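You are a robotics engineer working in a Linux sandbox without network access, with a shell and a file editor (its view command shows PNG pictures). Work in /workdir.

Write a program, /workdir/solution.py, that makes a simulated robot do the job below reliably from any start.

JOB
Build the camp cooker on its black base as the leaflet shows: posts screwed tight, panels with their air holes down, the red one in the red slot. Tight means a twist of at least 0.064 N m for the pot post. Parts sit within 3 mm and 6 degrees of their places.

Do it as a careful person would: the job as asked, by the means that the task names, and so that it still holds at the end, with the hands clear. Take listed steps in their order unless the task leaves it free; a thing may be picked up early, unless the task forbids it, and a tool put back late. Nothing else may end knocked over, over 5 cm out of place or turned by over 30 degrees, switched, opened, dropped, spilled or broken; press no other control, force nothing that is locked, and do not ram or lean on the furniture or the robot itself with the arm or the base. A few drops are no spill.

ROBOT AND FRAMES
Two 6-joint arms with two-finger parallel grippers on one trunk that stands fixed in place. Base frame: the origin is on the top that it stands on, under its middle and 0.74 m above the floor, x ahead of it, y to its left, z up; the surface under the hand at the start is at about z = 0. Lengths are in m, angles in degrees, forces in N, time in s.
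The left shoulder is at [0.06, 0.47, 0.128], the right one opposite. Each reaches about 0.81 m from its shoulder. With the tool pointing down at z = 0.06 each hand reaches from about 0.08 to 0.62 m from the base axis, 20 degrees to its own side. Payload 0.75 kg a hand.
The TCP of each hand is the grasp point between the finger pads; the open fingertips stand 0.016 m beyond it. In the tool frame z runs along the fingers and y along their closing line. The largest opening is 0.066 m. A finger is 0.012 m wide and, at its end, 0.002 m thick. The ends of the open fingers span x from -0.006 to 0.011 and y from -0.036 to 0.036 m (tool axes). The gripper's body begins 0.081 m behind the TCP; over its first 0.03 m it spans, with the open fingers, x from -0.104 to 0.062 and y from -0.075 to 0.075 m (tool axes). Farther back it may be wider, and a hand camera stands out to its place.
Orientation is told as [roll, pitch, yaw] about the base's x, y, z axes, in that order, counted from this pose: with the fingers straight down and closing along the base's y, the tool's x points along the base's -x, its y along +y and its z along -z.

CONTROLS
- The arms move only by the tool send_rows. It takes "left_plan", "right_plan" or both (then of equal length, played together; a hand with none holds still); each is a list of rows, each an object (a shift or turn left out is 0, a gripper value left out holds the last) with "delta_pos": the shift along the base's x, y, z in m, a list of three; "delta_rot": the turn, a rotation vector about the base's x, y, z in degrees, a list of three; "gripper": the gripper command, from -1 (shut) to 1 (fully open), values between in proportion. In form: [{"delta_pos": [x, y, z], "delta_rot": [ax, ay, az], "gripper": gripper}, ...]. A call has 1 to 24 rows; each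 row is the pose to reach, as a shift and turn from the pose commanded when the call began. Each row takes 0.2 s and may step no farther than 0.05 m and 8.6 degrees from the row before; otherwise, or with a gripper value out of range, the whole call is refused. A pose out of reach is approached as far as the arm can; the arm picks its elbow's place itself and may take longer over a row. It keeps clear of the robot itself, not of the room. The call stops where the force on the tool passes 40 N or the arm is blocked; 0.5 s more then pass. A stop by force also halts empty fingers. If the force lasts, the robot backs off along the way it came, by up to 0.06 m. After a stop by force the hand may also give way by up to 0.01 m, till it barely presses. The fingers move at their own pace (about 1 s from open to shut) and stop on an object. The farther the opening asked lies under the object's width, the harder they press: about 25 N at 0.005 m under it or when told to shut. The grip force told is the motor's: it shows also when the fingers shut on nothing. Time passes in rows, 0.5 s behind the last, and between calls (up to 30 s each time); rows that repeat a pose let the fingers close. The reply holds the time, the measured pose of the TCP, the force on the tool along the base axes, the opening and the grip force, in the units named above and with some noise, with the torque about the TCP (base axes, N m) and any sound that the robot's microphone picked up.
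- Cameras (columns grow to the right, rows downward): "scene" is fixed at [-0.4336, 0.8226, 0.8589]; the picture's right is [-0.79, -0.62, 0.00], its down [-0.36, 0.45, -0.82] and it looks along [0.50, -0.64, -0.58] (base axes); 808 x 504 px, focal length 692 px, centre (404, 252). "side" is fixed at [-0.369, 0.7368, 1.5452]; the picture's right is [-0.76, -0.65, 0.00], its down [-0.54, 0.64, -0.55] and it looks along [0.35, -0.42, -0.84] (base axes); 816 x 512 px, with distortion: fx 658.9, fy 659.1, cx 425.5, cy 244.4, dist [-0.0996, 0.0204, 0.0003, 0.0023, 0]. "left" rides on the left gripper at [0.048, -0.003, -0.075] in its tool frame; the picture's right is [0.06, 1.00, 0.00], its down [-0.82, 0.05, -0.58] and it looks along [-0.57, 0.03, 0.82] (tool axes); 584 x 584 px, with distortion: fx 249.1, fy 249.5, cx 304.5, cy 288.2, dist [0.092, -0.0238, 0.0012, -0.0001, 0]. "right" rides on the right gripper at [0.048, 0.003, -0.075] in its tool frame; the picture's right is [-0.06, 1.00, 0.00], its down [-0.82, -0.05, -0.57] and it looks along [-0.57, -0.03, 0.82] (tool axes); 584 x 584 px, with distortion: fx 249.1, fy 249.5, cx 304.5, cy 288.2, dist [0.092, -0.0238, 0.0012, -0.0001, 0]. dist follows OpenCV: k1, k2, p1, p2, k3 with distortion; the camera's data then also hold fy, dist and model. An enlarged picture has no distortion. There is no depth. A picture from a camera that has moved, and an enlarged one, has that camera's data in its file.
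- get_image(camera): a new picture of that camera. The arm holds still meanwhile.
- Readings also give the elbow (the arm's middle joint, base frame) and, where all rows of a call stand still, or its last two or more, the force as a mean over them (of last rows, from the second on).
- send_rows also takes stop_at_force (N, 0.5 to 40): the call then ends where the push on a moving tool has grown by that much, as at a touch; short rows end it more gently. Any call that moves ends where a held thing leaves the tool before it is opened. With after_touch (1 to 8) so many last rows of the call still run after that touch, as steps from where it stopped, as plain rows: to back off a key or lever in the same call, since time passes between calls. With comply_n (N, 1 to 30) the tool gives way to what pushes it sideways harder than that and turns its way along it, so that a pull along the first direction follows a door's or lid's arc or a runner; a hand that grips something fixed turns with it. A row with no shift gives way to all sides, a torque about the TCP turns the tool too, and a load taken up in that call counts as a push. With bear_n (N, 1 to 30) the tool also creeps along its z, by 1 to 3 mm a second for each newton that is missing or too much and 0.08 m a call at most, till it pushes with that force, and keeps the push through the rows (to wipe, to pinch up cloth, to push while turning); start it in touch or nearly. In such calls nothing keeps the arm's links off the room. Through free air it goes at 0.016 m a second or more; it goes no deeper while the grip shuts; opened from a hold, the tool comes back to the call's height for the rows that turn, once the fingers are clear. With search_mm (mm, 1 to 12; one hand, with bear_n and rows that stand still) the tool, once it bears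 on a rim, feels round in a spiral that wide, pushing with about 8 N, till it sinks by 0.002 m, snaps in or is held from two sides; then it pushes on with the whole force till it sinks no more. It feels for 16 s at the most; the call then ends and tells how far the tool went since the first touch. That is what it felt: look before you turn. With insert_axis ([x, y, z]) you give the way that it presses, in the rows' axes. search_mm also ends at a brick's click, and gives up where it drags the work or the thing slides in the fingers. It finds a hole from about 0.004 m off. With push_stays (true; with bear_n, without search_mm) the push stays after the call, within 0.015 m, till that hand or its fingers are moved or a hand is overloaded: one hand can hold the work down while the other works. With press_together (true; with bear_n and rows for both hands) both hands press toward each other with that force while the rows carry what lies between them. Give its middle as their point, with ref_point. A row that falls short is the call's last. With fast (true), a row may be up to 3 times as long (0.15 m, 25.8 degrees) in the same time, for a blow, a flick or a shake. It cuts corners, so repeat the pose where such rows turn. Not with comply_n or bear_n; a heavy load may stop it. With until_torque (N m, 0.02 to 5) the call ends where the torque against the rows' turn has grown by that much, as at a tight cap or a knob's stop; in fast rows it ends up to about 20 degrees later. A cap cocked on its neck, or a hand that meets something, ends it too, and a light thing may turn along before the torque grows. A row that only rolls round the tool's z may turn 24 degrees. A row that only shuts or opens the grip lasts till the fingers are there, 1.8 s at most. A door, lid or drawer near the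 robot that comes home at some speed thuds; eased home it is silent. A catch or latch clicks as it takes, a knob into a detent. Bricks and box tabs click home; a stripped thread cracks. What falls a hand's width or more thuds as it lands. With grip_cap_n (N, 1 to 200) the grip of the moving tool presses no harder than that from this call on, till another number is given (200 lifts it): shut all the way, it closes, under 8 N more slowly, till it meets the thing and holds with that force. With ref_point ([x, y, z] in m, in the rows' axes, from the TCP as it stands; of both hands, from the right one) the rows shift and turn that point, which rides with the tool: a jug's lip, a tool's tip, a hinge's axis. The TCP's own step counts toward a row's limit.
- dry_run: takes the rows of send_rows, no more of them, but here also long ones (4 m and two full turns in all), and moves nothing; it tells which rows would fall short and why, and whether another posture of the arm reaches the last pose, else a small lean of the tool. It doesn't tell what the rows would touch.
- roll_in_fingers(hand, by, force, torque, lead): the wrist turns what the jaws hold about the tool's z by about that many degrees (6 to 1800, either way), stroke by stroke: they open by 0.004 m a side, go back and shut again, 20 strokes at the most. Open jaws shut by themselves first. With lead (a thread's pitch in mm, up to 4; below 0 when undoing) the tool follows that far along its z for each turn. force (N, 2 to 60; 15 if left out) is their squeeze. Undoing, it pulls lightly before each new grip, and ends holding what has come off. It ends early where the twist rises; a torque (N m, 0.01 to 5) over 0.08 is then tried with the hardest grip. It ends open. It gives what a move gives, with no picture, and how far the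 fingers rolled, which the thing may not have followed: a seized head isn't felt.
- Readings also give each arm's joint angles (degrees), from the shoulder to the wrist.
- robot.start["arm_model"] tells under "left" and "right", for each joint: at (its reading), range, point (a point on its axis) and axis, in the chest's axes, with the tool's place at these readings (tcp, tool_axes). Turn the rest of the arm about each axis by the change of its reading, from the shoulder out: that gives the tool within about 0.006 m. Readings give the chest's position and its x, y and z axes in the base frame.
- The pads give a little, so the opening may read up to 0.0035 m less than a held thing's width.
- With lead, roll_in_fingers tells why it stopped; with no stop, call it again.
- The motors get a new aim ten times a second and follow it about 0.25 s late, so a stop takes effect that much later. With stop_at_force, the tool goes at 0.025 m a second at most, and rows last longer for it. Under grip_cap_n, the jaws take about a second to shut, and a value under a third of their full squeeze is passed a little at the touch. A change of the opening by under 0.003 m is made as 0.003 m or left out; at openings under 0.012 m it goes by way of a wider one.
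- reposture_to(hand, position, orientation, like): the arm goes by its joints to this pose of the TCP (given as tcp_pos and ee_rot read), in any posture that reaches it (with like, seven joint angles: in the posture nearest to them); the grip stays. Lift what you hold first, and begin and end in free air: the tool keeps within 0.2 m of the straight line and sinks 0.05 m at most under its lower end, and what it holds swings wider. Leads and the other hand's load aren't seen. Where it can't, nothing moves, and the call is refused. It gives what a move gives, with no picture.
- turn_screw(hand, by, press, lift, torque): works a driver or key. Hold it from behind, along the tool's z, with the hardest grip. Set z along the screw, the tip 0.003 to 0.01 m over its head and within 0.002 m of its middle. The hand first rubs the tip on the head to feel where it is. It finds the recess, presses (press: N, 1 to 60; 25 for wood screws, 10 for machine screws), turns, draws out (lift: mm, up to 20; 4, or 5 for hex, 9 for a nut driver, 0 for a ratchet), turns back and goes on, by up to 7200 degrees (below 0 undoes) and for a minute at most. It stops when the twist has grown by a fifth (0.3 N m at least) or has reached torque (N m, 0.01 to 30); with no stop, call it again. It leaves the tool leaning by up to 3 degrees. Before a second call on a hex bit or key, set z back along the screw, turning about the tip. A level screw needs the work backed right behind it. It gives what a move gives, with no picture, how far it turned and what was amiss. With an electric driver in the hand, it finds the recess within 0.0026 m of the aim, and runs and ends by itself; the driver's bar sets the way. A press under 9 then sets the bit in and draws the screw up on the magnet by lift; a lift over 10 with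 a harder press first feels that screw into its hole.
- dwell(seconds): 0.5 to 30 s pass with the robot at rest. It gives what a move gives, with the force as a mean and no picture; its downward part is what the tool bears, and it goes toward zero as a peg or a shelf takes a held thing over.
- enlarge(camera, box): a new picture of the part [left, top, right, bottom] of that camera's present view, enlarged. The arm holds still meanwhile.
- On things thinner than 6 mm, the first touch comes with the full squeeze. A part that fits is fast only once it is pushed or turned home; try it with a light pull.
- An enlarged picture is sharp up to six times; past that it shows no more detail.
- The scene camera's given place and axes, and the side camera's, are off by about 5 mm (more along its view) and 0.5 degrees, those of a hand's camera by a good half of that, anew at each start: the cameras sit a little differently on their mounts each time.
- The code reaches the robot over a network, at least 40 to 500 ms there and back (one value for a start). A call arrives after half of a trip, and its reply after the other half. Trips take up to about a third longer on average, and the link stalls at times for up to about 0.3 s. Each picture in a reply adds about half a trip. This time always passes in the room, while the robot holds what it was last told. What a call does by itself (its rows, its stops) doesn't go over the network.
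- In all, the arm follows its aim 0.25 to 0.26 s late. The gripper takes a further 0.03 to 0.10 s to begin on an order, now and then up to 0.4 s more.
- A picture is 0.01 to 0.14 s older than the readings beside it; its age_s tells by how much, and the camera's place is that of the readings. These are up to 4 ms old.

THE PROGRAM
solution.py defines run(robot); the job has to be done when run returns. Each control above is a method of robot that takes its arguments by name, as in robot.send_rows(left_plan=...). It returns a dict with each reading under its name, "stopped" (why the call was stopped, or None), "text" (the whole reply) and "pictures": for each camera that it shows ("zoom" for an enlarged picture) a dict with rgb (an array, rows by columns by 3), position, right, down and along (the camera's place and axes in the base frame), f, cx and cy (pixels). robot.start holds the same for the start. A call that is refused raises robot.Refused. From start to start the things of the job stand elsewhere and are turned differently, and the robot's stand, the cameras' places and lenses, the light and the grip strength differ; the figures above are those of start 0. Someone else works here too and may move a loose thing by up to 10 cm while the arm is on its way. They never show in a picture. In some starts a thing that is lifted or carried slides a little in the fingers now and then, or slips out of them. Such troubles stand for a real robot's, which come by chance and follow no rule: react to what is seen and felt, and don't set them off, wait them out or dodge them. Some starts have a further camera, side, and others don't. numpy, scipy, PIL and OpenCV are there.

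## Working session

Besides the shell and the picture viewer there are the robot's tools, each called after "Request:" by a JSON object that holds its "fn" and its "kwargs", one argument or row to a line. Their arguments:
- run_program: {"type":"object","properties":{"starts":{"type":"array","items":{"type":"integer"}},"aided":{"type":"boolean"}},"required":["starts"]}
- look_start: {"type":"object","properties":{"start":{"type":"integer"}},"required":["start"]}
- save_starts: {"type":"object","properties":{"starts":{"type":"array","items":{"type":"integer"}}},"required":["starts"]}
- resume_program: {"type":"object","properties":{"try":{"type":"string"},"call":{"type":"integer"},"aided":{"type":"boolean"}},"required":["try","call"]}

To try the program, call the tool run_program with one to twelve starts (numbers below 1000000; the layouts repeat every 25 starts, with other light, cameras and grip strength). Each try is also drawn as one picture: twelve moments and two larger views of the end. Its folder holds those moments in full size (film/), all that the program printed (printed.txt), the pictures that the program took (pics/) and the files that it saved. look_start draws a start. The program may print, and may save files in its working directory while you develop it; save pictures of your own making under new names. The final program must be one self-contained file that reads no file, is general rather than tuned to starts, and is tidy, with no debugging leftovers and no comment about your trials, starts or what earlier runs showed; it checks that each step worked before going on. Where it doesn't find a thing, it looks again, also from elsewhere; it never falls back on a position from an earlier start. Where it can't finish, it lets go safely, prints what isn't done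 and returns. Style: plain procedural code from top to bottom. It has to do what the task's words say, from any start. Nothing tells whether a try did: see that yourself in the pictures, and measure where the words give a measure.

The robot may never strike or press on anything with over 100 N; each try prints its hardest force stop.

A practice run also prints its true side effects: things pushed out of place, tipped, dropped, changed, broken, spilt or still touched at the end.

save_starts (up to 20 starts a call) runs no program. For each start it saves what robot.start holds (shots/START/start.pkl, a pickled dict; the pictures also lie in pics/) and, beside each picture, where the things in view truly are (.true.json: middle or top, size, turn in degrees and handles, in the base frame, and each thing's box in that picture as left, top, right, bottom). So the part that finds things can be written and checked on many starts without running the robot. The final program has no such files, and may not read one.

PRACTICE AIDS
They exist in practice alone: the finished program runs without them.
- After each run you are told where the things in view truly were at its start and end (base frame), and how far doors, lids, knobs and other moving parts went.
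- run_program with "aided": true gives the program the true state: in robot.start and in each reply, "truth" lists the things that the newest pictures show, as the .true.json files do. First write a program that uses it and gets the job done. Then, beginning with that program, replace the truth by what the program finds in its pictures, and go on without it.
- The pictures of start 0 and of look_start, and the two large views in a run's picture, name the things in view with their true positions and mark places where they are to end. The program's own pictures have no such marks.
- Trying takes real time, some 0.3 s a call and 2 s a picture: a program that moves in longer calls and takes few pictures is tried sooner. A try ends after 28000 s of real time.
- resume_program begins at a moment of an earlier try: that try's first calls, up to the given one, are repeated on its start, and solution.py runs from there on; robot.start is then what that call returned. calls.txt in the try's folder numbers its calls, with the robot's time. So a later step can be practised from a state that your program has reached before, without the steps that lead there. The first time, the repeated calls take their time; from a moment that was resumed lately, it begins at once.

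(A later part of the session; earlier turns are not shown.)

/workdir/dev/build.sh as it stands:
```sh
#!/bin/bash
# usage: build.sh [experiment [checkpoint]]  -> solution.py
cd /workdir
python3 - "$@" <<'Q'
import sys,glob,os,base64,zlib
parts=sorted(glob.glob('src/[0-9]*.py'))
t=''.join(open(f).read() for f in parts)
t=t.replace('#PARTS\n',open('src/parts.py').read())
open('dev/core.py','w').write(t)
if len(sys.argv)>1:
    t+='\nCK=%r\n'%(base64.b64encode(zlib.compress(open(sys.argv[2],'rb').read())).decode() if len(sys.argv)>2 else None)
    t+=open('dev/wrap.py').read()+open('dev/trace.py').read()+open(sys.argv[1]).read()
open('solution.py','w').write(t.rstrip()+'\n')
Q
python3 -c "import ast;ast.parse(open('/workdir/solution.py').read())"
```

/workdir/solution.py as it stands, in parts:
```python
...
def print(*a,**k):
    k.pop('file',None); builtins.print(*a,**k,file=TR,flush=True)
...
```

Request:
{"fn": "run_program", "kwargs": {
  "starts": [101,105,108,126],
  "aided": true
}}

```text
start 101: the program ran to its end; ended at 788 s after 288 calls; force stops 0; side effects: none; picture: runs/050_start101/film.png
truly, at the start (base frame, m): priming pan middle [0.143, -0.043, 0.008], turned 12.0 degrees; red can stove middle [0.443, -0.225, 0.032], turned -54.0 degrees; copper filler cover middle [0.34, -0.22, 0.018], turned -90.0 degrees; pot ring middle [0.217, -0.352, 0.02], turned -160.0 degrees; blue brew pot middle [0.41, -0.36, 0.044], turned -90.0 degrees; blue brew lid middle [0.254, 0.338, 0.024], turned -74.0 degrees; low windscreen panel middle [0.4, 0.1, 0.032], turned 0.0 degrees; tall windscreen panel middle [0.4, 0.147, 0.052], turned 0.0 degrees; tall windscreen panel middle [0.4, 0.192, 0.052], turned 0.0 degrees; tall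 windscreen panel middle [0.4, 0.237, 0.052], turned 0.0 degrees; tall windscreen panel middle [0.4, 0.282, 0.052], turned 0.0 degrees; tall windscreen panel middle [0.4, 0.327, 0.052], turned 0.0 degrees; pot post middle [0.265, 0.095, 0.051], turned -90.0 degrees; pot post middle [0.265, 0.15, 0.051], turned -90.0 degrees; pot post middle [0.265, 0.205, 0.051], turned -90.0 degrees; cooker base middle [0.335, -0.055, 0.02], turned -90.0 degrees
truly, at the end (base frame, m): priming pan middle [0.143, -0.043, 0.008], turned 12.0 degrees; red can stove middle [0.443, -0.227, 0.032], turned -54.0 degrees; copper filler cover middle [0.34, -0.222, 0.018], turned -90.0 degrees; pot ring middle [0.217, -0.354, 0.02], turned -160.0 degrees; blue brew pot middle [0.41, -0.362, 0.044], turned -90.0 degrees; blue brew lid middle [0.254, 0.336, 0.024], turned -74.0 degrees; low windscreen panel middle [0.4, 0.095, 0.031], turned 0.0 degrees; tall windscreen panel middle [0.4, 0.138, 0.051], turned 0.0 degrees; tall windscreen panel middle [0.4, 0.192, 0.051], turned 0.0 degrees; tall windscreen panel middle [0.4, 0.237, 0.051], turned 0.0 degrees; tall windscreen panel middle [0.4, 0.282, 0.051], turned 0.0 degrees; tall windscreen panel middle [0.4, 0.327, 0.051], turned 0.0 degrees; pot post middle [0.312, -0.098, 0.061], turned -121.0 degrees; pot post middle [0.311, -0.017, 0.065], turned 15.0 degrees; pot post middle [0.382, -0.058, 0.065], turned -103.0 degrees; cooker base middle [0.335, -0.058, 0.02], turned -90.0 degrees
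   DROP c103 t257 toward -84
 RECOVER post c103 t257 Lost('dropped') open 40.0
 look_for post c113 t283 [266.8 154.5 9.2]
   found [346.8 182.7 26.6] tilt 91
   truth [([0.351, 0.134, 0.017], 4.0, 90)]
 RECOVER post c150 t389 Trouble('the fingers did not get round the post') open 24.5
 RECOVER post c163 t446 Trouble('the fingers did not get round the post') open 26.1
 RECOVER post c179 t504 Trouble('the fingers did not get round the post') open 25.1

start 105: the program ran to its end; ended at 717 s after 330 calls; force stops 0; side effects: none; picture: runs/050_start105/film.png
truly, at the start (base frame, m): priming pan middle [0.173, -0.096, 0.015], turned -22.0 degrees; red can stove middle [0.43, -0.17, 0.032], turned -90.0 degrees; copper filler cover middle [0.361, -0.147, 0.018], turned -99.0 degrees; pot ring middle [0.16, -0.241, 0.017], turned -80.0 degrees; blue brew pot middle [0.41, -0.309, 0.044], turned -90.0 degrees; blue brew lid middle [0.251, 0.375, 0.024], turned -100.0 degrees; low windscreen panel middle [0.4, 0.15, 0.032], turned 0.0 degrees; tall windscreen panel middle [0.4, 0.198, 0.052], turned 0.0 degrees; tall windscreen panel middle [0.4, 0.243, 0.052], turned 0.0 degrees; tall windscreen panel middle [0.4, 0.288, 0.052], turned 0.0 degrees; tall windscreen panel middle [0.4, 0.333, 0.052], turned 0.0 degrees; tall windscreen panel middle [0.4, 0.378, 0.052], turned 0.0 degrees; pot post middle [0.265, 0.145, 0.051], turned -90.0 degrees; pot post middle [0.265, 0.2, 0.051], turned -90.0 degrees; pot post middle [0.265, 0.255, 0.051], turned -90.0 degrees; cooker base middle [0.335, -0.005, 0.02], turned -90.0 degrees
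truly, at the end (base frame, m): priming pan middle [0.173, -0.096, 0.015], turned -22.0 degrees; red can stove middle [0.43, -0.17, 0.032], turned -90.0 degrees; copper filler cover middle [0.361, -0.147, 0.018], turned -99.0 degrees; pot ring middle [0.16, -0.241, 0.017], turned -80.0 degrees; blue brew pot middle [0.41, -0.309, 0.044], turned -90.0 degrees; blue brew lid middle [0.251, 0.375, 0.024], turned -100.0 degrees; low windscreen panel middle [0.4, 0.15, 0.032], turned 0.0 degrees; tall windscreen panel middle [0.4, 0.199, 0.051], turned 0.0 degrees; tall windscreen panel middle [0.4, 0.244, 0.051], turned 0.0 degrees; tall windscreen panel middle [0.4, 0.289, 0.051], turned 0.0 degrees; tall windscreen panel middle [0.4, 0.334, 0.051], turned 0.0 degrees; tall windscreen panel middle [0.4, 0.379, 0.051], turned 0.0 degrees; pot post middle [0.311, 0.035, 0.065], turned 75.0 degrees; pot post middle [0.312, -0.046, 0.061], turned -76.0 degrees; pot post middle [0.382, -0.005, 0.065], turned -104.0 degrees; green camp t-shirt middle [0.596, -0.435, 0.035], its own corners (two of the hem, then the upper outer ends) [[0.677, -0.439, 0.002], [0.601, -0.458, 0.001], [0.58, -0.336, 0.001], [0.657, -0.508, 0.003]], the middle of its top edge [0.504, -0.382, 0.002], 17% lying open
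   DROP c77 t180 toward 246
 RECOVER post c77 t180 Lost('dropped') open 40.3
 look_for post c87 t202 [266.0 148.8 9.0]
   truth [([0.07, 0.149, 0.008], -3.0, 90)]
FAILED post at -120 degrees c132 t311 Trouble('the post was not found')
 look_for post c136 t339 None
   found [73.6 196.4 9.0] tilt 84
   truth [([0.07, 0.149, 0.008], -3.0, 90)]

start 108: the program ran to its end; ended at 386 s after 196 calls; force stops 0; side effects: none; picture: runs/050_start108/film.png
truly, at the start (base frame, m): priming pan middle [0.218, -0.218, 0.017], turned -55.0 degrees; red can stove middle [0.413, -0.244, 0.032], turned -3.0 degrees; copper filler cover middle [0.34, -0.22, 0.018], turned -90.0 degrees; pot ring middle [0.26, -0.35, 0.02], turned -90.0 degrees; blue brew pot middle [0.41, -0.359, 0.044], turned -90.0 degrees; blue brew lid middle [0.198, 0.372, 0.023], turned 8.0 degrees; low windscreen panel middle [0.4, 0.1, 0.032], turned 0.0 degrees; tall windscreen panel middle [0.4, 0.148, 0.052], turned 0.0 degrees; tall windscreen panel middle [0.4, 0.193, 0.052], turned 0.0 degrees; tall windscreen panel middle [0.4, 0.238, 0.052], turned 0.0 degrees; tall windscreen panel middle [0.4, 0.283, 0.052], turned 0.0 degrees; tall windscreen panel middle [0.4, 0.328, 0.052], turned 0.0 degrees; pot post middle [0.265, 0.095, 0.051], turned -90.0 degrees; pot post middle [0.265, 0.15, 0.051], turned -90.0 degrees; pot post middle [0.265, 0.205, 0.051], turned -90.0 degrees; cooker base middle [0.335, -0.055, 0.02], turned -90.0 degrees
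truly, at the end (base frame, m): priming pan middle [0.218, -0.218, 0.017], turned -55.0 degrees; red can stove middle [0.413, -0.244, 0.032], turned -3.0 degrees; copper filler cover middle [0.34, -0.22, 0.018], turned -90.0 degrees; pot ring middle [0.26, -0.35, 0.02], turned -90.0 degrees; blue brew pot middle [0.41, -0.359, 0.044], turned -90.0 degrees; blue brew lid middle [0.198, 0.372, 0.023], turned 8.0 degrees; low windscreen panel middle [0.4, 0.1, 0.032], turned 0.0 degrees; tall windscreen panel middle [0.4, 0.149, 0.051], turned 0.0 degrees; tall windscreen panel middle [0.4, 0.194, 0.051], turned 0.0 degrees; tall windscreen panel middle [0.4, 0.239, 0.051], turned 0.0 degrees; tall windscreen panel middle [0.4, 0.284, 0.051], turned 0.0 degrees; tall windscreen panel middle [0.4, 0.329, 0.051], turned 0.0 degrees; pot post middle [0.311, -0.095, 0.061], turned -125.0 degrees; pot post middle [0.381, -0.054, 0.065], turned -143.0 degrees; pot post middle [0.31, -0.014, 0.065], turned -105.0 degrees; green camp t-shirt middle [0.596, -0.485, 0.035], its own corners (two of the hem, then the upper outer ends) [[0.677, -0.489, 0.002], [0.601, -0.508, 0.001], [0.58, -0.386, 0.001], [0.657, -0.558, 0.003]], the middle of its top edge [0.504, -0.432, 0.002], 17% lying open
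   DROP c99 t203 toward 143
 RECOVER post c99 t203 Lost('dropped') open 39.8

start 126: the program ran to its end; ended at 577 s after 267 calls; force stops 0; side effects: none; picture: runs/050_start126/film.png
truly, at the start (base frame, m): priming pan middle [0.143, -0.043, 0.008], turned 12.0 degrees; red can stove middle [0.443, -0.225, 0.032], turned -54.0 degrees; copper filler cover middle [0.34, -0.22, 0.018], turned -90.0 degrees; pot ring middle [0.217, -0.352, 0.02], turned -160.0 degrees; blue brew pot middle [0.41, -0.36, 0.044], turned -90.0 degrees; blue brew lid middle [0.254, 0.338, 0.024], turned -74.0 degrees; low windscreen panel middle [0.4, 0.1, 0.032], turned 0.0 degrees; tall windscreen panel middle [0.4, 0.147, 0.052], turned 0.0 degrees; tall windscreen panel middle [0.4, 0.192, 0.052], turned 0.0 degrees; tall windscreen panel middle [0.4, 0.237, 0.052], turned 0.0 degrees; tall windscreen panel middle [0.4, 0.282, 0.052], turned 0.0 degrees; tall windscreen panel middle [0.4, 0.327, 0.052], turned 0.0 degrees; pot post middle [0.265, 0.095, 0.051], turned -90.0 degrees; pot post middle [0.265, 0.15, 0.051], turned -90.0 degrees; pot post middle [0.265, 0.205, 0.051], turned -90.0 degrees; cooker base middle [0.335, -0.055, 0.02], turned -90.0 degrees
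truly, at the end (base frame, m): priming pan middle [0.143, -0.043, 0.008], turned 12.0 degrees; red can stove middle [0.443, -0.225, 0.032], turned -54.0 degrees; copper filler cover middle [0.34, -0.22, 0.018], turned -90.0 degrees; pot ring middle [0.217, -0.352, 0.02], turned -160.0 degrees; blue brew pot middle [0.41, -0.36, 0.044], turned -90.0 degrees; blue brew lid middle [0.254, 0.338, 0.024], turned -74.0 degrees; low windscreen panel middle [0.4, 0.1, 0.032], turned 0.0 degrees; tall windscreen panel middle [0.4, 0.149, 0.051], turned 0.0 degrees; tall windscreen panel middle [0.4, 0.194, 0.051], turned 0.0 degrees; tall windscreen panel middle [0.4, 0.239, 0.051], turned 0.0 degrees; tall windscreen panel middle [0.4, 0.284, 0.051], turned 0.0 degrees; tall windscreen panel middle [0.4, 0.329, 0.051], turned 0.0 degrees; pot post middle [0.312, -0.096, 0.061], turned -122.0 degrees; pot post middle [0.382, -0.056, 0.065], turned -58.0 degrees; pot post middle [0.312, -0.014, 0.065], turned -54.0 degrees; cooker base middle [0.335, -0.055, 0.02], turned -90.0 degrees
   DROP c136 t284 toward 7
 RECOVER post c136 t284 Lost('dropped') open 40.0
 look_for post c147 t308 [266.7 214.2 8.3]
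   found [251.0 201.8 18.2] tilt 85
   truth [([0.287, 0.174, 0.017], -116.0, 90)]
```

```bash
cd /workdir && dev/build.sh && cmp solution.py keep/clean_050.py && wc -l solution.py && grep -n "truth\|open(\|pickle\|CK\b" solution.py; python3 - <<'Q'
import ast,re
src=open('/workdir/solution.py').read(); t=ast.parse(src)
names=[n.name for n in t.body if isinstance(n,(ast.FunctionDef,ast.ClassDef))]
for n in t.body:
    if isinstance(n,ast.Assign):
        for g in n.targets:
            names+= [x.id for x in ast.walk(g) if isinstance(x,ast.Name)]
print([n for n in names if len(re.findall(r'\b'+n+r'\b',src))<2])
Q
```

```text
1845 solution.py
[]
```

Request:
{"fn": "run_program", "kwargs": {
  "starts": [337,338,339,340,341,342,343,344,345,346,347,348]
}}

```text
start 337: the program ran to its end; ended at 1783 s after 944 calls; force stops 0; side effects: none; picture: runs/051_start337/film.png
truly, at the start (base frame, m): priming pan middle [0.176, -0.087, 0.015], turned 71.0 degrees; red can stove middle [0.43, -0.22, 0.032], turned -90.0 degrees; copper filler cover middle [0.353, -0.252, 0.018], turned -146.0 degrees; pot ring middle [0.209, -0.368, 0.02], turned -67.0 degrees; blue brew pot middle [0.41, -0.359, 0.044], turned -90.0 degrees; blue brew lid middle [0.258, 0.373, 0.023], turned 156.0 degrees; low windscreen panel middle [0.4, 0.1, 0.032], turned 0.0 degrees; tall windscreen panel middle [0.4, 0.148, 0.052], turned 0.0 degrees; tall windscreen panel middle [0.4, 0.193, 0.052], turned 0.0 degrees; tall windscreen panel middle [0.4, 0.238, 0.052], turned 0.0 degrees; tall windscreen panel middle [0.4, 0.283, 0.052], turned 0.0 degrees; tall windscreen panel middle [0.4, 0.328, 0.052], turned 0.0 degrees; pot post middle [0.265, 0.095,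 0.051], turned -90.0 degrees; pot post middle [0.265, 0.15, 0.051], turned -90.0 degrees; pot post middle [0.265, 0.205, 0.051], turned -90.0 degrees; cooker base middle [0.335, -0.055, 0.02], turned -90.0 degrees
truly, at the end (base frame, m): priming pan middle [0.333, -0.058, 0.027], turned 160.0 degrees; red can stove middle [0.334, -0.058, 0.044], turned -76.0 degrees; copper filler cover middle [0.334, -0.057, 0.07], turned -26.0 degrees; pot ring middle [0.334, -0.058, 0.1], turned -90.0 degrees; blue brew pot middle [0.333, -0.073, 0.128], turned -90.0 degrees; blue brew lid middle [0.333, -0.059, 0.171], turned 31.0 degrees; low windscreen panel middle [0.255, -0.058, 0.042], turned -90.0 degrees; tall windscreen panel middle [0.373, -0.127, 0.062], turned -150.0 degrees; tall windscreen panel middle [0.294, -0.126, 0.062], turned -30.0 degrees; tall windscreen panel middle [0.411, -0.058, 0.062], turned -90.0 degrees; tall windscreen panel middle [0.372, 0.009, 0.062], turned -30.0 degrees; tall windscreen panel middle [0.294, 0.009, 0.062], turned -150.0 degrees; pot post middle [0.309, -0.099, 0.061], turned -121.0 degrees; pot post middle [0.38, -0.059, 0.061], turned -74.0 degrees; pot post middle [0.309, -0.018, 0.061], turned -103.0 degrees; cooker base middle [0.333, -0.059, 0.02], turned -90.0 degrees
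a part slipped out of the right hand
a part slipped out of the left hand
The cooker is built.

start 338: the program ran to its end; ended at 2142 s after 969 calls; force stops 0; side effects: none; picture: runs/051_start338/film.png
truly, at the start (base frame, m): priming pan middle [0.25, -0.17, 0.017], turned -90.0 degrees; red can stove middle [0.411, -0.197, 0.032], turned -168.0 degrees; copper filler cover middle [0.34, -0.17, 0.018], turned -90.0 degrees; pot ring middle [0.235, -0.31, 0.02], turned 85.0 degrees; blue brew pot middle [0.41, -0.309, 0.044], turned -90.0 degrees; blue brew lid middle [0.231, 0.441, 0.02], turned -41.0 degrees; low windscreen panel middle [0.4, 0.15, 0.032], turned 0.0 degrees; tall windscreen panel middle [0.4, 0.198, 0.052], turned 0.0 degrees; tall windscreen panel middle [0.4, 0.243, 0.052], turned 0.0 degrees; tall windscreen panel middle [0.4, 0.288, 0.052], turned 0.0 degrees; tall windscreen panel middle [0.4, 0.333, 0.052], turned 0.0 degrees; tall windscreen panel middle [0.4, 0.378, 0.052], turned 0.0 degrees; pot post middle [0.265, 0.145, 0.051], turned -90.0 degrees; pot post middle [0.265, 0.2, 0.051], turned -90.0 degrees; pot post middle [0.265, 0.255, 0.051], turned -90.0 degrees; cooker base middle [0.335, -0.005, 0.02], turned -90.0 degrees
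truly, at the end (base frame, m): priming pan middle [0.336, -0.005, 0.027], turned -68.0 degrees; red can stove middle [0.334, -0.005, 0.044], turned -63.0 degrees; copper filler cover middle [0.335, -0.004, 0.07], turned -46.0 degrees; pot ring middle [0.335, -0.005, 0.1], turned 149.0 degrees; blue brew pot middle [0.41, -0.309, 0.044], turned -90.0 degrees; blue brew lid middle [0.231, 0.442, 0.02], turned -41.0 degrees; low windscreen panel middle [0.4, 0.148, 0.031], turned 0.0 degrees; tall windscreen panel middle [0.39, 0.16, 0.045], turned 4.0 degrees; tall windscreen panel middle [0.4, 0.244, 0.051], turned 0.0 degrees; tall windscreen panel middle [0.4, 0.289, 0.051], turned 0.0 degrees; tall windscreen panel middle [0.4, 0.334, 0.051], turned 0.0 degrees; tall windscreen panel middle [0.4, 0.379, 0.051], turned 0.0 degrees; pot post middle [0.31, -0.046, 0.061], turned -105.0 degrees; pot post middle [0.381, -0.006, 0.061], turned 96.0 degrees; pot post middle [0.312, 0.036, 0.061], turned -121.0 degrees; green camp t-shirt middle [0.596, -0.435, 0.035], its own corners (two of the hem, then the upper outer ends) [[0.677, -0.439, 0.002], [0.601, -0.458, 0.001], [0.58, -0.336, 0.001], [0.657, -0.508, 0.003]], the middle of its top edge [0.504, -0.382, 0.002], 17% lying open
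a part slipped out of the left hand
the tall panel is not where it was
the tall panel is not where it was
the tall panel is not where it was
the tall panel is not where it was
the tall panel is not where it was
the tall panel is not where it was
tall panel at -60 degrees: the tall panel would not stay in its seat
the tall panel is not where it was
the tall panel is not where it was
the tall panel is not where it was
the tall panel is not where it was
the tall panel is not where it was
the tall panel is not where it was
the tall panel is not where it was
tall panel at -60 degrees: the tall panel would not stay in its seat
the tall panel is not where it was
the tall panel is not where it was
the tall panel is not where it was
the tall panel is not where it was
the tall panel is not where it was
the tall panel is not where it was
the tall panel is not where it was
tall panel at -60 degrees: the tall panel would not stay in its seat
the tall panel is not where it was
the tall panel is not where it was
the tall panel is not where it was
the tall panel is not where it was
the tall panel is not where it was
the tall panel is not where it was
the tall panel is not where it was
tall panel at -60 degrees: the tall panel would not stay in its seat
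Not done: tall panel at -60 degrees, tall panel at -120 degrees, tall panel at 0 degrees, tall panel at 60 degrees, tall panel at 120 degrees, red panel, standing the panels upright, pot, lid, the last check.

start 339: the program ran to its end; ended at 1973 s after 970 calls; force stops 0; side effects: none; picture: runs/051_start339/film.png
truly, at the start (base frame, m): priming pan middle [0.183, -0.114, 0.017], turned -25.0 degrees; red can stove middle [0.4, -0.255, 0.032], turned -90.0 degrees; copper filler cover middle [0.34, -0.22, 0.018], turned -90.0 degrees; pot ring middle [0.204, -0.325, 0.02], turned 87.0 degrees; blue brew pot middle [0.41, -0.359, 0.044], turned -90.0 degrees; blue brew lid middle [0.221, 0.298, 0.024], turned -172.0 degrees; low windscreen panel middle [0.4, 0.1, 0.032], turned 0.0 degrees; tall windscreen panel middle [0.4, 0.148, 0.052], turned 0.0 degrees; tall windscreen panel middle [0.4, 0.193, 0.052], turned 0.0 degrees; tall windscreen panel middle [0.4, 0.238, 0.052], turned 0.0 degrees; tall windscreen panel middle [0.4, 0.283, 0.052], turned 0.0 degrees; tall windscreen panel middle [0.4, 0.328, 0.052], turned 0.0 degrees; pot post middle [0.265, 0.095, 0.051], turned -90.0 degrees; pot post middle [0.265, 0.15, 0.051], turned -90.0 degrees; pot post middle [0.265, 0.205, 0.051], turned -90.0 degrees; cooker base middle [0.335, -0.055, 0.02], turned -90.0 degrees
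truly, at the end (base frame, m): priming pan middle [0.334, -0.055, 0.027], turned 4.0 degrees; red can stove middle [0.334, -0.058, 0.044], turned 137.0 degrees; copper filler cover middle [0.334, -0.058, 0.07], turned 45.0 degrees; pot ring middle [0.335, -0.057, 0.1], turned 150.0 degrees; blue brew pot middle [0.334, -0.071, 0.128], turned -88.0 degrees; blue brew lid middle [0.333, -0.056, 0.171], turned 98.0 degrees; low windscreen panel middle [0.256, -0.056, 0.042], turned -90.0 degrees; tall windscreen panel middle [0.373, -0.124, 0.062], turned 30.0 degrees; tall windscreen panel middle [0.295, -0.124, 0.062], turned -30.0 degrees; tall windscreen panel middle [0.412, -0.057, 0.062], turned -90.0 degrees; tall windscreen panel middle [0.374, 0.011, 0.062], turned -30.0 degrees; tall windscreen panel middle [0.295, 0.011, 0.062], turned -150.0 degrees; pot post middle [0.311, -0.097, 0.061], turned -120.0 degrees; pot post middle [0.381, -0.057, 0.061], turned -74.0 degrees; pot post middle [0.311, -0.016, 0.061], turned -105.0 degrees; cooker base middle [0.334, -0.057, 0.02], turned -90.0 degrees
The cooker is built.

start 340: the program ran to its end; ended at 1419 s after 826 calls; force stops 0; side effects: none; picture: runs/051_start340/film.png
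truly, at the start (base frame, m): priming pan middle [0.15, -0.129, 0.008], turned 76.0 degrees; red can stove middle [0.43, -0.22, 0.032], turned -90.0 degrees; copper filler cover middle [0.34, -0.22, 0.018], turned -90.0 degrees; pot ring middle [0.223, -0.368, 0.02], turned -25.0 degrees; blue brew pot middle [0.41, -0.359, 0.044], turned -90.0 degrees; blue brew lid middle [0.158, 0.277, 0.02], turned -98.0 degrees; low windscreen panel middle [0.4, 0.1, 0.032], turned 0.0 degrees; tall windscreen panel middle [0.4, 0.148, 0.052], turned 0.0 degrees; tall windscreen panel middle [0.4, 0.193, 0.052], turned 0.0 degrees; tall windscreen panel middle [0.4, 0.238, 0.052], turned 0.0 degrees; tall windscreen panel middle [0.4, 0.283, 0.052], turned 0.0 degrees; tall windscreen panel middle [0.4, 0.328, 0.052], turned 0.0 degrees; pot post middle [0.265, 0.095, 0.051], turned -90.0 degrees; pot post middle [0.265, 0.15, 0.051], turned -90.0 degrees; pot post middle [0.265, 0.205, 0.051], turned -90.0 degrees; cooker base middle [0.335, -0.055, 0.02], turned -90.0 degrees
truly, at the end (base frame, m): priming pan middle [0.334, -0.056, 0.027], turned -16.0 degrees; red can stove middle [0.334, -0.056, 0.044], turned 13.0 degrees; copper filler cover middle [0.334, -0.055, 0.07], turned -88.0 degrees; pot ring middle [0.334, -0.057, 0.1], turned 30.0 degrees; blue brew pot middle [0.335, -0.072, 0.128], turned -89.0 degrees; blue brew lid middle [0.335, -0.057, 0.171], turned -175.0 degrees; low windscreen panel middle [0.257, -0.057, 0.042], turned -90.0 degrees; tall windscreen panel middle [0.374, -0.123, 0.062], turned -149.0 degrees; tall windscreen panel middle [0.295, -0.124, 0.062], turned -29.0 degrees; tall windscreen panel middle [0.412, -0.055, 0.062], turned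 -89.0 degrees; tall windscreen panel middle [0.373, 0.011, 0.062], turned -29.0 degrees; tall windscreen panel middle [0.295, 0.011, 0.062], turned -149.0 degrees; pot post middle [0.311, -0.097, 0.061], turned -120.0 degrees; pot post middle [0.381, -0.056, 0.061], turned 124.0 degrees; pot post middle [0.31, -0.015, 0.061], turned -130.0 degrees; green camp t-shirt middle [0.596, -0.485, 0.035], its own corners (two of the hem, then the upper outer ends) [[0.677, -0.489, 0.002], [0.601, -0.508, 0.001], [0.58, -0.386, 0.001], [0.657, -0.558, 0.003]], the middle of its top edge [0.504, -0.432, 0.002], 17% lying open
the ring is not where it was
The cooker is built.

start 341: the program ran to its end; ended at 1836 s after 1012 calls; force stops 0; side effects: none; picture: runs/051_start341/film.png
truly, at the start (base frame, m): priming pan middle [0.175, -0.153, 0.015], turned 180.0 degrees; red can stove middle [0.418, -0.257, 0.032], turned 172.0 degrees; copper filler cover middle [0.34, -0.22, 0.018], turned -90.0 degrees; pot ring middle [0.214, -0.339, 0.02], turned 161.0 degrees; blue brew pot middle [0.41, -0.359, 0.044], turned -90.0 degrees; blue brew lid middle [0.157, 0.265, 0.02], turned 105.0 degrees; low windscreen panel middle [0.4, 0.1, 0.032], turned 0.0 degrees; tall windscreen panel middle [0.4, 0.148, 0.052], turned 0.0 degrees; tall windscreen panel middle [0.4, 0.193, 0.052], turned 0.0 degrees; tall windscreen panel middle [0.4, 0.238, 0.052], turned 0.0 degrees; tall windscreen panel middle [0.4, 0.283, 0.052], turned 0.0 degrees; tall windscreen panel middle [0.4, 0.328, 0.052], turned 0.0 degrees; pot post middle [0.265, 0.095, 0.051], turned -90.0 degrees; pot post middle [0.265, 0.15, 0.051], turned -90.0 degrees; pot post middle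 [0.265, 0.205, 0.051], turned -90.0 degrees; cooker base middle [0.335, -0.055, 0.02], turned -90.0 degrees
truly, at the end (base frame, m): priming pan middle [0.334, -0.056, 0.027], turned -116.0 degrees; red can stove middle [0.335, -0.056, 0.044], turned 55.0 degrees; copper filler cover middle [0.335, -0.054, 0.07], turned -105.0 degrees; pot ring middle [0.334, -0.056, 0.1], turned 151.0 degrees; blue brew pot middle [0.346, -0.07, 0.132], turned -90.0 degrees; blue brew lid middle [0.339, -0.056, 0.175], turned -151.0 degrees; low windscreen panel middle [0.256, -0.056, 0.042], turned 91.0 degrees; tall windscreen panel middle [0.373, -0.123, 0.062], turned -149.0 degrees; tall windscreen panel middle [0.296, -0.124, 0.062], turned -29.0 degrees; tall windscreen panel middle [0.412, -0.056, 0.062], turned -89.0 degrees; tall windscreen panel middle [0.372, 0.012, 0.062], turned -29.0 degrees; tall windscreen panel middle [0.294, 0.011, 0.062], turned -149.0 degrees; pot post middle [0.311, -0.097, 0.061], turned -124.0 degrees; pot post middle [0.381, -0.056, 0.061], turned -76.0 degrees; pot post middle [0.311, -0.015, 0.061], turned -118.0 degrees; cooker base middle [0.334, -0.056, 0.02], turned -90.0 degrees
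the pan is not where it was
the last check: the pot was not found
the last check: the pot was not found
the last check: the pot was not found
the last check: the pot was not found
Not done: the last check.

start 342: the program ran to its end; ended at 2852 s after 1227 calls; force stops 0; side effects: none; picture: runs/051_start342/film.png
truly, at the start (base frame, m): priming pan middle [0.171, -0.083, 0.014], turned -71.0 degrees; red can stove middle [0.43, -0.22, 0.032], turned -90.0 degrees; copper filler cover middle [0.34, -0.22, 0.018], turned -90.0 degrees; pot ring middle [0.193, -0.292, 0.02], turned -50.0 degrees; blue brew pot middle [0.41, -0.36, 0.044], turned -90.0 degrees; blue brew lid middle [0.235, 0.356, 0.024], turned 120.0 degrees; low windscreen panel middle [0.4, 0.1, 0.032], turned 0.0 degrees; tall windscreen panel middle [0.4, 0.147, 0.052], turned 0.0 degrees; tall windscreen panel middle [0.4, 0.192, 0.052], turned 0.0 degrees; tall windscreen panel middle [0.4, 0.237, 0.052], turned 0.0 degrees; tall windscreen panel middle [0.4, 0.282, 0.052], turned 0.0 degrees; tall windscreen panel middle [0.4, 0.327, 0.052], turned 0.0 degrees; pot post middle [0.265, 0.095, 0.051], turned -90.0 degrees; pot post middle [0.265, 0.15, 0.051], turned -90.0 degrees; pot post middle [0.265, 0.205, 0.051], turned -90.0 degrees; cooker base middle [0.335, -0.055, 0.02], turned -90.0 degrees
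truly, at the end (base frame, m): priming pan middle [0.335, -0.033, 0.027], turned 35.0 degrees; red can stove middle [0.335, -0.034, 0.044], turned -104.0 degrees; copper filler cover middle [0.335, -0.034, 0.07], turned 135.0 degrees; pot ring middle [0.335, -0.034, 0.1], turned 31.0 degrees; blue brew pot middle [0.335, -0.049, 0.128], turned -90.0 degrees; blue brew lid middle [0.335, -0.034, 0.171], turned -89.0 degrees; low windscreen panel middle [0.257, -0.036, 0.042], turned 91.0 degrees; tall windscreen panel middle [0.375, -0.101, 0.062], turned 31.0 degrees; tall windscreen panel middle [0.374, 0.034, 0.062], turned -29.0 degrees; tall windscreen panel middle [0.298, -0.102, 0.062], turned -29.0 degrees; tall windscreen panel middle [0.413, -0.032, 0.062], turned -89.0 degrees; tall windscreen panel middle [0.295, 0.033, 0.062], turned 31.0 degrees; pot post middle [0.312, -0.075, 0.061], turned -122.0 degrees; pot post middle [0.311, 0.007, 0.061], turned 57.0 degrees; pot post middle [0.382, -0.033, 0.061], turned -45.0 degrees; green camp t-shirt middle [0.596, -0.485, 0.035], its own corners (two of the hem, then the upper outer ends) [[0.677, -0.49, 0.002], [0.601, -0.508, 0.001], [0.58, -0.386, 0.001], [0.657, -0.558, 0.003]], the middle of its top edge [0.504, -0.433, 0.002], 17% lying open
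a part slipped out of the left hand
the fingers did not get round the post
the fingers did not get round the post
the post is not where it was
the fingers did not get round the post
the fingers did not get round the post
the fingers did not get round the post
the fingers did not get round the post
the fingers did not get round the post
the fingers did not get round the post
post at 120 degrees: the post would not stay in its seat
the fingers did not get round the post
the fingers did not get round the post
the fingers did not get round the post
the fingers did not get round the post
the cover is not where it was
the ring is not where it was
the tall panel is not where it was
the tall panel is not where it was
the tall panel is not where it was
the tall panel is not where it was
the tall panel is not where it was
the red panel is not where it was
the lid is not where it was
The cooker is built.

start 343: the program ran to its end; ended at 1573 s after 765 calls; force stops 0; side effects: none; picture: runs/051_start343/film.png
truly, at the start (base frame, m): priming pan middle [0.163, -0.127, 0.013], turned 31.0 degrees; red can stove middle [0.43, -0.17, 0.032], turned -90.0 degrees; copper filler cover middle [0.34, -0.17, 0.018], turned -90.0 degrees; pot ring middle [0.177, -0.334, 0.019], turned 64.0 degrees; blue brew pot middle [0.41, -0.309, 0.044], turned -90.0 degrees; blue brew lid middle [0.227, 0.377, 0.024], turned -45.0 degrees; low windscreen panel middle [0.4, 0.15, 0.032], turned 0.0 degrees; tall windscreen panel middle [0.4, 0.198, 0.052], turned 0.0 degrees; tall windscreen panel middle [0.4, 0.243, 0.052], turned 0.0 degrees; tall windscreen panel middle [0.4, 0.288, 0.052], turned 0.0 degrees; tall windscreen panel middle [0.4, 0.333,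 0.052], turned 0.0 degrees; tall windscreen panel middle [0.4, 0.378, 0.052], turned 0.0 degrees; pot post middle [0.265, 0.145, 0.051], turned -90.0 degrees; pot post middle [0.265, 0.2, 0.051], turned -90.0 degrees; pot post middle [0.265, 0.255, 0.051], turned -90.0 degrees; cooker base middle [0.335, -0.005, 0.02], turned -90.0 degrees
truly, at the end (base frame, m): priming pan middle [0.335, -0.005, 0.027], turned 56.0 degrees; red can stove middle [0.334, -0.006, 0.044], turned 0.0 degrees; copper filler cover middle [0.333, -0.005, 0.07], turned -16.0 degrees; pot ring middle [0.334, -0.006, 0.1], turned 149.0 degrees; blue brew pot middle [0.335, -0.021, 0.128], turned -91.0 degrees; blue brew lid middle [0.334, -0.007, 0.171], turned 60.0 degrees; low windscreen panel middle [0.257, -0.004, 0.042], turned -90.0 degrees; tall windscreen panel middle [0.373, -0.074, 0.062], turned 30.0 degrees; tall windscreen panel middle [0.295, -0.073, 0.062], turned -30.0 degrees; tall windscreen panel middle [0.412, -0.007, 0.062], turned -90.0 degrees; tall windscreen panel middle [0.375, 0.061, 0.062], turned -30.0 degrees; tall windscreen panel middle [0.297, 0.062, 0.062], turned 30.0 degrees; pot post middle [0.311, -0.046, 0.061], turned -77.0 degrees; pot post middle [0.382, -0.006, 0.061], turned -81.0 degrees; pot post middle [0.311, 0.035, 0.061], turned -122.0 degrees; green camp t-shirt middle [0.596, -0.435, 0.035], its own corners (two of the hem, then the upper outer ends) [[0.677, -0.439, 0.002], [0.601, -0.458, 0.001], [0.58, -0.336, 0.001], [0.657, -0.508, 0.003]], the middle of its top edge [0.504, -0.382, 0.002], 17% lying open
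The cooker is built.

start 344: the program ran to its end; ended at 1359 s after 801 calls; force stops 0; side effects: none; picture: runs/051_start344/film.png
truly, at the start (base frame, m): priming pan middle [0.189, -0.143, 0.017], turned 97.0 degrees; red can stove middle [0.43, -0.22, 0.032], turned -90.0 degrees; copper filler cover middle [0.34, -0.22, 0.018], turned -90.0 degrees; pot ring middle [0.222, -0.399, 0.02], turned -72.0 degrees; blue brew pot middle [0.41, -0.36, 0.044], turned -90.0 degrees; blue brew lid middle [0.234, 0.39, 0.02], turned 30.0 degrees; low windscreen panel middle [0.4, 0.1, 0.032], turned 0.0 degrees; tall windscreen panel middle [0.4, 0.147, 0.052], turned 0.0 degrees; tall windscreen panel middle [0.4, 0.192, 0.052], turned 0.0 degrees; tall windscreen panel middle [0.4, 0.237, 0.052], turned 0.0 degrees; tall windscreen panel middle [0.4, 0.282, 0.052], turned 0.0 degrees; tall windscreen panel middle [0.4, 0.327, 0.052], turned 0.0 degrees; pot post middle [0.265, 0.095, 0.051], turned -90.0 degrees; pot post middle [0.265, 0.15, 0.051], turned -90.0 degrees; pot post middle [0.265, 0.205, 0.051], turned -90.0 degrees; cooker base middle [0.335, -0.055, 0.02], turned -90.0 degrees
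truly, at the end (base frame, m): priming pan middle [0.335, -0.058, 0.027], turned 141.0 degrees; red can stove middle [0.334, -0.058, 0.044], turned -180.0 degrees; copper filler cover middle [0.335, -0.057, 0.07], turned 14.0 degrees; pot ring middle [0.334, -0.057, 0.1], turned 29.0 degrees; blue brew pot middle [0.334, -0.072, 0.128], turned -91.0 degrees; blue brew lid middle [0.334, -0.057, 0.171], turned 136.0 degrees; low windscreen panel middle [0.256, -0.056, 0.042], turned -91.0 degrees; tall windscreen panel middle [0.372, -0.126, 0.062], turned 30.0 degrees; tall windscreen panel middle [0.294, -0.125, 0.062], turned -30.0 degrees; tall windscreen panel middle [0.412, -0.06, 0.062], turned -90.0 degrees; tall windscreen panel middle [0.375, 0.009, 0.062], turned -30.0 degrees; tall windscreen panel middle [0.296, 0.01, 0.062], turned -150.0 degrees; pot post middle [0.31, -0.098, 0.061], turned -121.0 degrees; pot post middle [0.381, -0.059, 0.061], turned -61.0 degrees; pot post middle [0.311, -0.017, 0.061], turned -104.0 degrees; cooker base middle [0.334, -0.058, 0.02], turned -91.0 degrees
the lid is not where it was
The cooker is built.

start 345: the program ran to its end; ended at 2476 s after 973 calls; force stops 0; side effects: none; picture: runs/051_start345/film.png
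truly, at the start (base frame, m): priming pan middle [0.182, -0.201, 0.016], turned -111.0 degrees; red can stove middle [0.438, -0.252, 0.032], turned -68.0 degrees; copper filler cover middle [0.459, -0.116, 0.018], turned -170.0 degrees; pot ring middle [0.229, -0.367, 0.02], turned 71.0 degrees; blue brew pot middle [0.41, -0.359, 0.044], turned -90.0 degrees; blue brew lid middle [0.19, 0.294, 0.024], turned 37.0 degrees; low windscreen panel middle [0.4, 0.1, 0.032], turned 0.0 degrees; tall windscreen panel middle [0.4, 0.148, 0.052], turned 0.0 degrees; tall windscreen panel middle [0.4, 0.193, 0.052], turned 0.0 degrees; tall windscreen panel middle [0.4, 0.238, 0.052], turned 0.0 degrees; tall windscreen panel middle [0.4, 0.283, 0.052], turned 0.0 degrees; tall windscreen panel middle [0.4, 0.328, 0.052], turned 0.0 degrees; pot post middle [0.265, 0.095, 0.051], turned -90.0 degrees; pot post middle [0.265, 0.15, 0.051], turned -90.0 degrees; pot post middle [0.265, 0.205, 0.051], turned -90.0 degrees; cooker base middle [0.335, -0.055, 0.02], turned -90.0 degrees
truly, at the end (base frame, m): priming pan middle [0.333, -0.057, 0.027], turned -158.0 degrees; red can stove middle [0.334, -0.054, 0.044], turned -68.0 degrees; copper filler cover middle [0.334, -0.054, 0.07], turned 116.0 degrees; pot ring middle [0.335, -0.056, 0.1], turned 30.0 degrees; blue brew pot middle [0.41, -0.36, 0.044], turned -90.0 degrees; blue brew lid middle [0.19, 0.294, 0.024], turned 37.0 degrees; low windscreen panel middle [0.4, 0.1, 0.032], turned 0.0 degrees; tall windscreen panel middle [0.372, -0.124, 0.062], turned -150.0 degrees; tall windscreen panel middle [0.4, 0.215, 0.051], turned 0.0 degrees; tall windscreen panel middle [0.4, 0.239, 0.051], turned 0.0 degrees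; tall windscreen panel middle [0.4, 0.284, 0.051], turned 0.0 degrees; tall windscreen panel middle [0.4, 0.329, 0.051], turned 0.0 degrees; pot post middle [0.31, -0.097, 0.061], turned -123.0 degrees; pot post middle [0.381, -0.056, 0.061], turned -75.0 degrees; pot post middle [0.31, -0.016, 0.061], turned -120.0 degrees; cooker base middle [0.334, -0.056, 0.02], turned -90.0 degrees
a part slipped out of the left hand
the tall panel is not where it was
the tall panel is not where it was
the tall panel is not where it was
the tall panel is not where it was
the tall panel is not where it was
the tall panel is not where it was
tall panel at -120 degrees: the tall panel would not stay in its seat
the tall panel is not where it was
the tall panel is not where it was
the tall panel is not where it was
the tall panel is not where it was
the tall panel is not where it was
the tall panel is not where it was
the tall panel is not where it was
tall panel at -120 degrees: the tall panel would not stay in its seat
the tall panel is not where it was
the tall panel is not where it was
the tall panel is not where it was
the tall panel is not where it was
the tall panel is not where it was
the tall panel is not where it was
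the tall panel is not where it was
tall panel at -120 degrees: the tall panel would not stay in its seat
the tall panel is not where it was
the tall panel is not where it was
the tall panel is not where it was
the tall panel is not where it was
the tall panel is not where it was
the tall panel is not where it was
the tall panel is not where it was
tall panel at -120 degrees: the tall panel would not stay in its seat
Not done: tall panel at -120 degrees, tall panel at 0 degrees, tall panel at 60 degrees, tall panel at 120 degrees, red panel, standing the panels upright, pot, lid, the last check.

start 346: the program ran to its end; ended at 1394 s after 823 calls; force stops 0; side effects: none; picture: runs/051_start346/film.png
truly, at the start (base frame, m): priming pan middle [0.164, -0.096, 0.013], turned -87.0 degrees; red can stove middle [0.422, -0.249, 0.032], turned -87.0 degrees; copper filler cover middle [0.34, -0.22, 0.018], turned -90.0 degrees; pot ring middle [0.224, -0.337, 0.02], turned -166.0 degrees; blue brew pot middle [0.41, -0.36, 0.044], turned -90.0 degrees; blue brew lid middle [0.165, 0.263, 0.021], turned 165.0 degrees; low windscreen panel middle [0.4, 0.1, 0.032], turned 0.0 degrees; tall windscreen panel middle [0.4, 0.147, 0.052], turned 0.0 degrees; tall windscreen panel middle [0.4, 0.192, 0.052], turned 0.0 degrees; tall windscreen panel middle [0.4, 0.237, 0.052], turned 0.0 degrees; tall windscreen panel middle [0.4, 0.282, 0.052], turned 0.0 degrees; tall windscreen panel middle [0.4, 0.327, 0.052], turned 0.0 degrees; pot post middle [0.265, 0.095, 0.051], turned -90.0 degrees; pot post middle [0.265, 0.15, 0.051], turned -90.0 degrees; pot post middle [0.265, 0.205, 0.051], turned -90.0 degrees; cooker base middle [0.335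, -0.055, 0.02], turned -90.0 degrees
truly, at the end (base frame, m): priming pan middle [0.335, -0.057, 0.027], turned 56.0 degrees; red can stove middle [0.334, -0.058, 0.044], turned -103.0 degrees; copper filler cover middle [0.335, -0.057, 0.07], turned 59.0 degrees; pot ring middle [0.334, -0.057, 0.1], turned -91.0 degrees; blue brew pot middle [0.334, -0.073, 0.128], turned -91.0 degrees; blue brew lid middle [0.333, -0.059, 0.171], turned 109.0 degrees; low windscreen panel middle [0.256, -0.057, 0.042], turned -91.0 degrees; tall windscreen panel middle [0.372, -0.126, 0.062], turned -151.0 degrees; tall windscreen panel middle [0.294, -0.125, 0.062], turned -31.0 degrees; tall windscreen panel middle [0.412, -0.06, 0.062], turned -91.0 degrees; tall windscreen panel middle [0.374, 0.009, 0.062], turned -31.0 degrees; tall windscreen panel middle [0.297, 0.011, 0.062], turned -151.0 degrees; pot post middle [0.31, -0.098, 0.061], turned -122.0 degrees; pot post middle [0.381, -0.059, 0.061], turned -76.0 degrees; pot post middle [0.312, -0.017, 0.061], turned -101.0 degrees; green camp t-shirt middle [0.596, -0.485, 0.035], its own corners (two of the hem, then the upper outer ends) [[0.677, -0.49, 0.002], [0.601, -0.508, 0.001], [0.58, -0.386, 0.001], [0.657, -0.558, 0.003]], the middle of its top edge [0.504, -0.433, 0.002], 17% lying open
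The cooker is built.

start 347: the program ran to its end; ended at 1445 s after 834 calls; force stops 0; side effects: none; picture: runs/051_start347/film.png
truly, at the start (base frame, m): priming pan middle [0.173, -0.043, 0.015], turned 48.0 degrees; red can stove middle [0.43, -0.17, 0.032], turned -90.0 degrees; copper filler cover middle [0.34, -0.17, 0.018], turned -90.0 degrees; pot ring middle [0.207, -0.358, 0.02], turned 57.0 degrees; blue brew pot middle [0.41, -0.31, 0.044], turned -90.0 degrees; blue brew lid middle [0.229, 0.367, 0.024], turned -33.0 degrees; low windscreen panel middle [0.4, 0.15, 0.032], turned 0.0 degrees; tall windscreen panel middle [0.4, 0.197, 0.052], turned 0.0 degrees; tall windscreen panel middle [0.4, 0.242, 0.052], turned 0.0 degrees; tall windscreen panel middle [0.4, 0.287, 0.052], turned 0.0 degrees; tall windscreen panel middle [0.4, 0.332, 0.052], turned 0.0 degrees; tall windscreen panel middle [0.4, 0.377, 0.052], turned 0.0 degrees; pot post middle [0.265, 0.145, 0.051], turned -90.0 degrees; pot post middle [0.265, 0.2, 0.051], turned -90.0 degrees; pot post middle [0.265, 0.255, 0.051], turned -90.0 degrees; cooker base middle [0.335, -0.005, 0.02], turned -90.0 degrees
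truly, at the end (base frame, m): priming pan middle [0.334, -0.005, 0.027], turned -35.0 degrees; red can stove middle [0.335, -0.006, 0.044], turned -15.0 degrees; copper filler cover middle [0.335, -0.005, 0.07], turned -30.0 degrees; pot ring middle [0.334, -0.006, 0.1], turned 149.0 degrees; blue brew pot middle [0.334, -0.02, 0.128], turned -90.0 degrees; blue brew lid middle [0.334, -0.005, 0.171], turned 58.0 degrees; low windscreen panel middle [0.257, -0.006, 0.042], turned -90.0 degrees; tall windscreen panel middle [0.373, -0.074, 0.062], turned -150.0 degrees; tall windscreen panel middle [0.295, -0.074, 0.062], turned -30.0 degrees; tall windscreen panel middle [0.412, -0.006, 0.062], turned -90.0 degrees; tall windscreen panel middle [0.373, 0.061, 0.062], turned -30.0 degrees; tall windscreen panel middle [0.295, 0.061, 0.062], turned -150.0 degrees; pot post middle [0.311, -0.047, 0.061], turned -107.0 degrees; pot post middle [0.381, -0.007, 0.061], turned 58.0 degrees; pot post middle [0.311, 0.035, 0.061], turned -105.0 degrees; green camp t-shirt middle [0.596, -0.435, 0.035], its own corners (two of the hem, then the upper outer ends) [[0.677, -0.44, 0.002], [0.601, -0.458, 0.001], [0.58, -0.336, 0.001], [0.657, -0.508, 0.003]], the middle of its top edge [0.504, -0.383, 0.002], 17% lying open
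The cooker is built.

start 348: the program ran to its end; ended at 1640 s after 1008 calls; force stops 0; side effects: none; picture: runs/051_start348/film.png
truly, at the start (base frame, m): priming pan middle [0.177, 0.084, 0.015], turned -178.0 degrees; red can stove middle [0.421, -0.256, 0.032], turned 166.0 degrees; copper filler cover middle [0.34, -0.22, 0.018], turned -90.0 degrees; pot ring middle [0.238, -0.34, 0.02], turned 94.0 degrees; blue brew pot middle [0.41, -0.36, 0.044], turned -90.0 degrees; blue brew lid middle [0.219, 0.351, 0.024], turned -117.0 degrees; low windscreen panel middle [0.4, 0.1, 0.032], turned 0.0 degrees; tall windscreen panel middle [0.4, 0.147, 0.052], turned 0.0 degrees; tall windscreen panel middle [0.4, 0.192, 0.052], turned 0.0 degrees; tall windscreen panel middle [0.4, 0.237, 0.052], turned 0.0 degrees; tall windscreen panel middle [0.4, 0.282, 0.052], turned 0.0 degrees; tall windscreen panel middle [0.4, 0.327, 0.052], turned 0.0 degrees; pot post middle [0.265, 0.095, 0.051], turned -90.0 degrees; pot post middle [0.265, 0.15, 0.051], turned -90.0 degrees; pot post middle [0.265, 0.205, 0.051], turned -90.0 degrees; cooker base middle [0.335, -0.055, 0.02], turned -90.0 degrees
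truly, at the end (base frame, m): priming pan middle [0.334, -0.055, 0.027], turned -155.0 degrees; red can stove middle [0.336, -0.055, 0.044], turned 124.0 degrees; copper filler cover middle [0.335, -0.056, 0.07], turned -46.0 degrees; pot ring middle [0.335, -0.056, 0.1], turned 149.0 degrees; blue brew pot middle [0.335, -0.071, 0.128], turned -90.0 degrees; blue brew lid middle [0.335, -0.056, 0.171], turned -58.0 degrees; low windscreen panel middle [0.257, -0.054, 0.042], turned -91.0 degrees; tall windscreen panel middle [0.373, -0.123, 0.062], turned -150.0 degrees; tall windscreen panel middle [0.295, -0.122, 0.062], turned -30.0 degrees; tall windscreen panel middle [0.412, -0.056, 0.062], turned -90.0 degrees; tall windscreen panel middle [0.374, 0.012, 0.062], turned -30.0 degrees; tall windscreen panel middle [0.297, 0.013, 0.062], turned -150.0 degrees; pot post middle [0.311, -0.096, 0.061], turned -119.0 degrees; pot post middle [0.382, -0.056, 0.061], turned -97.0 degrees; pot post middle [0.312, -0.014, 0.061], turned -99.0 degrees; cooker base middle [0.335, -0.055, 0.02], turned -91.0 degrees
a part slipped out of the right hand
the ring is not where it was
the pot does not show in the fingers
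The cooker is built.
```

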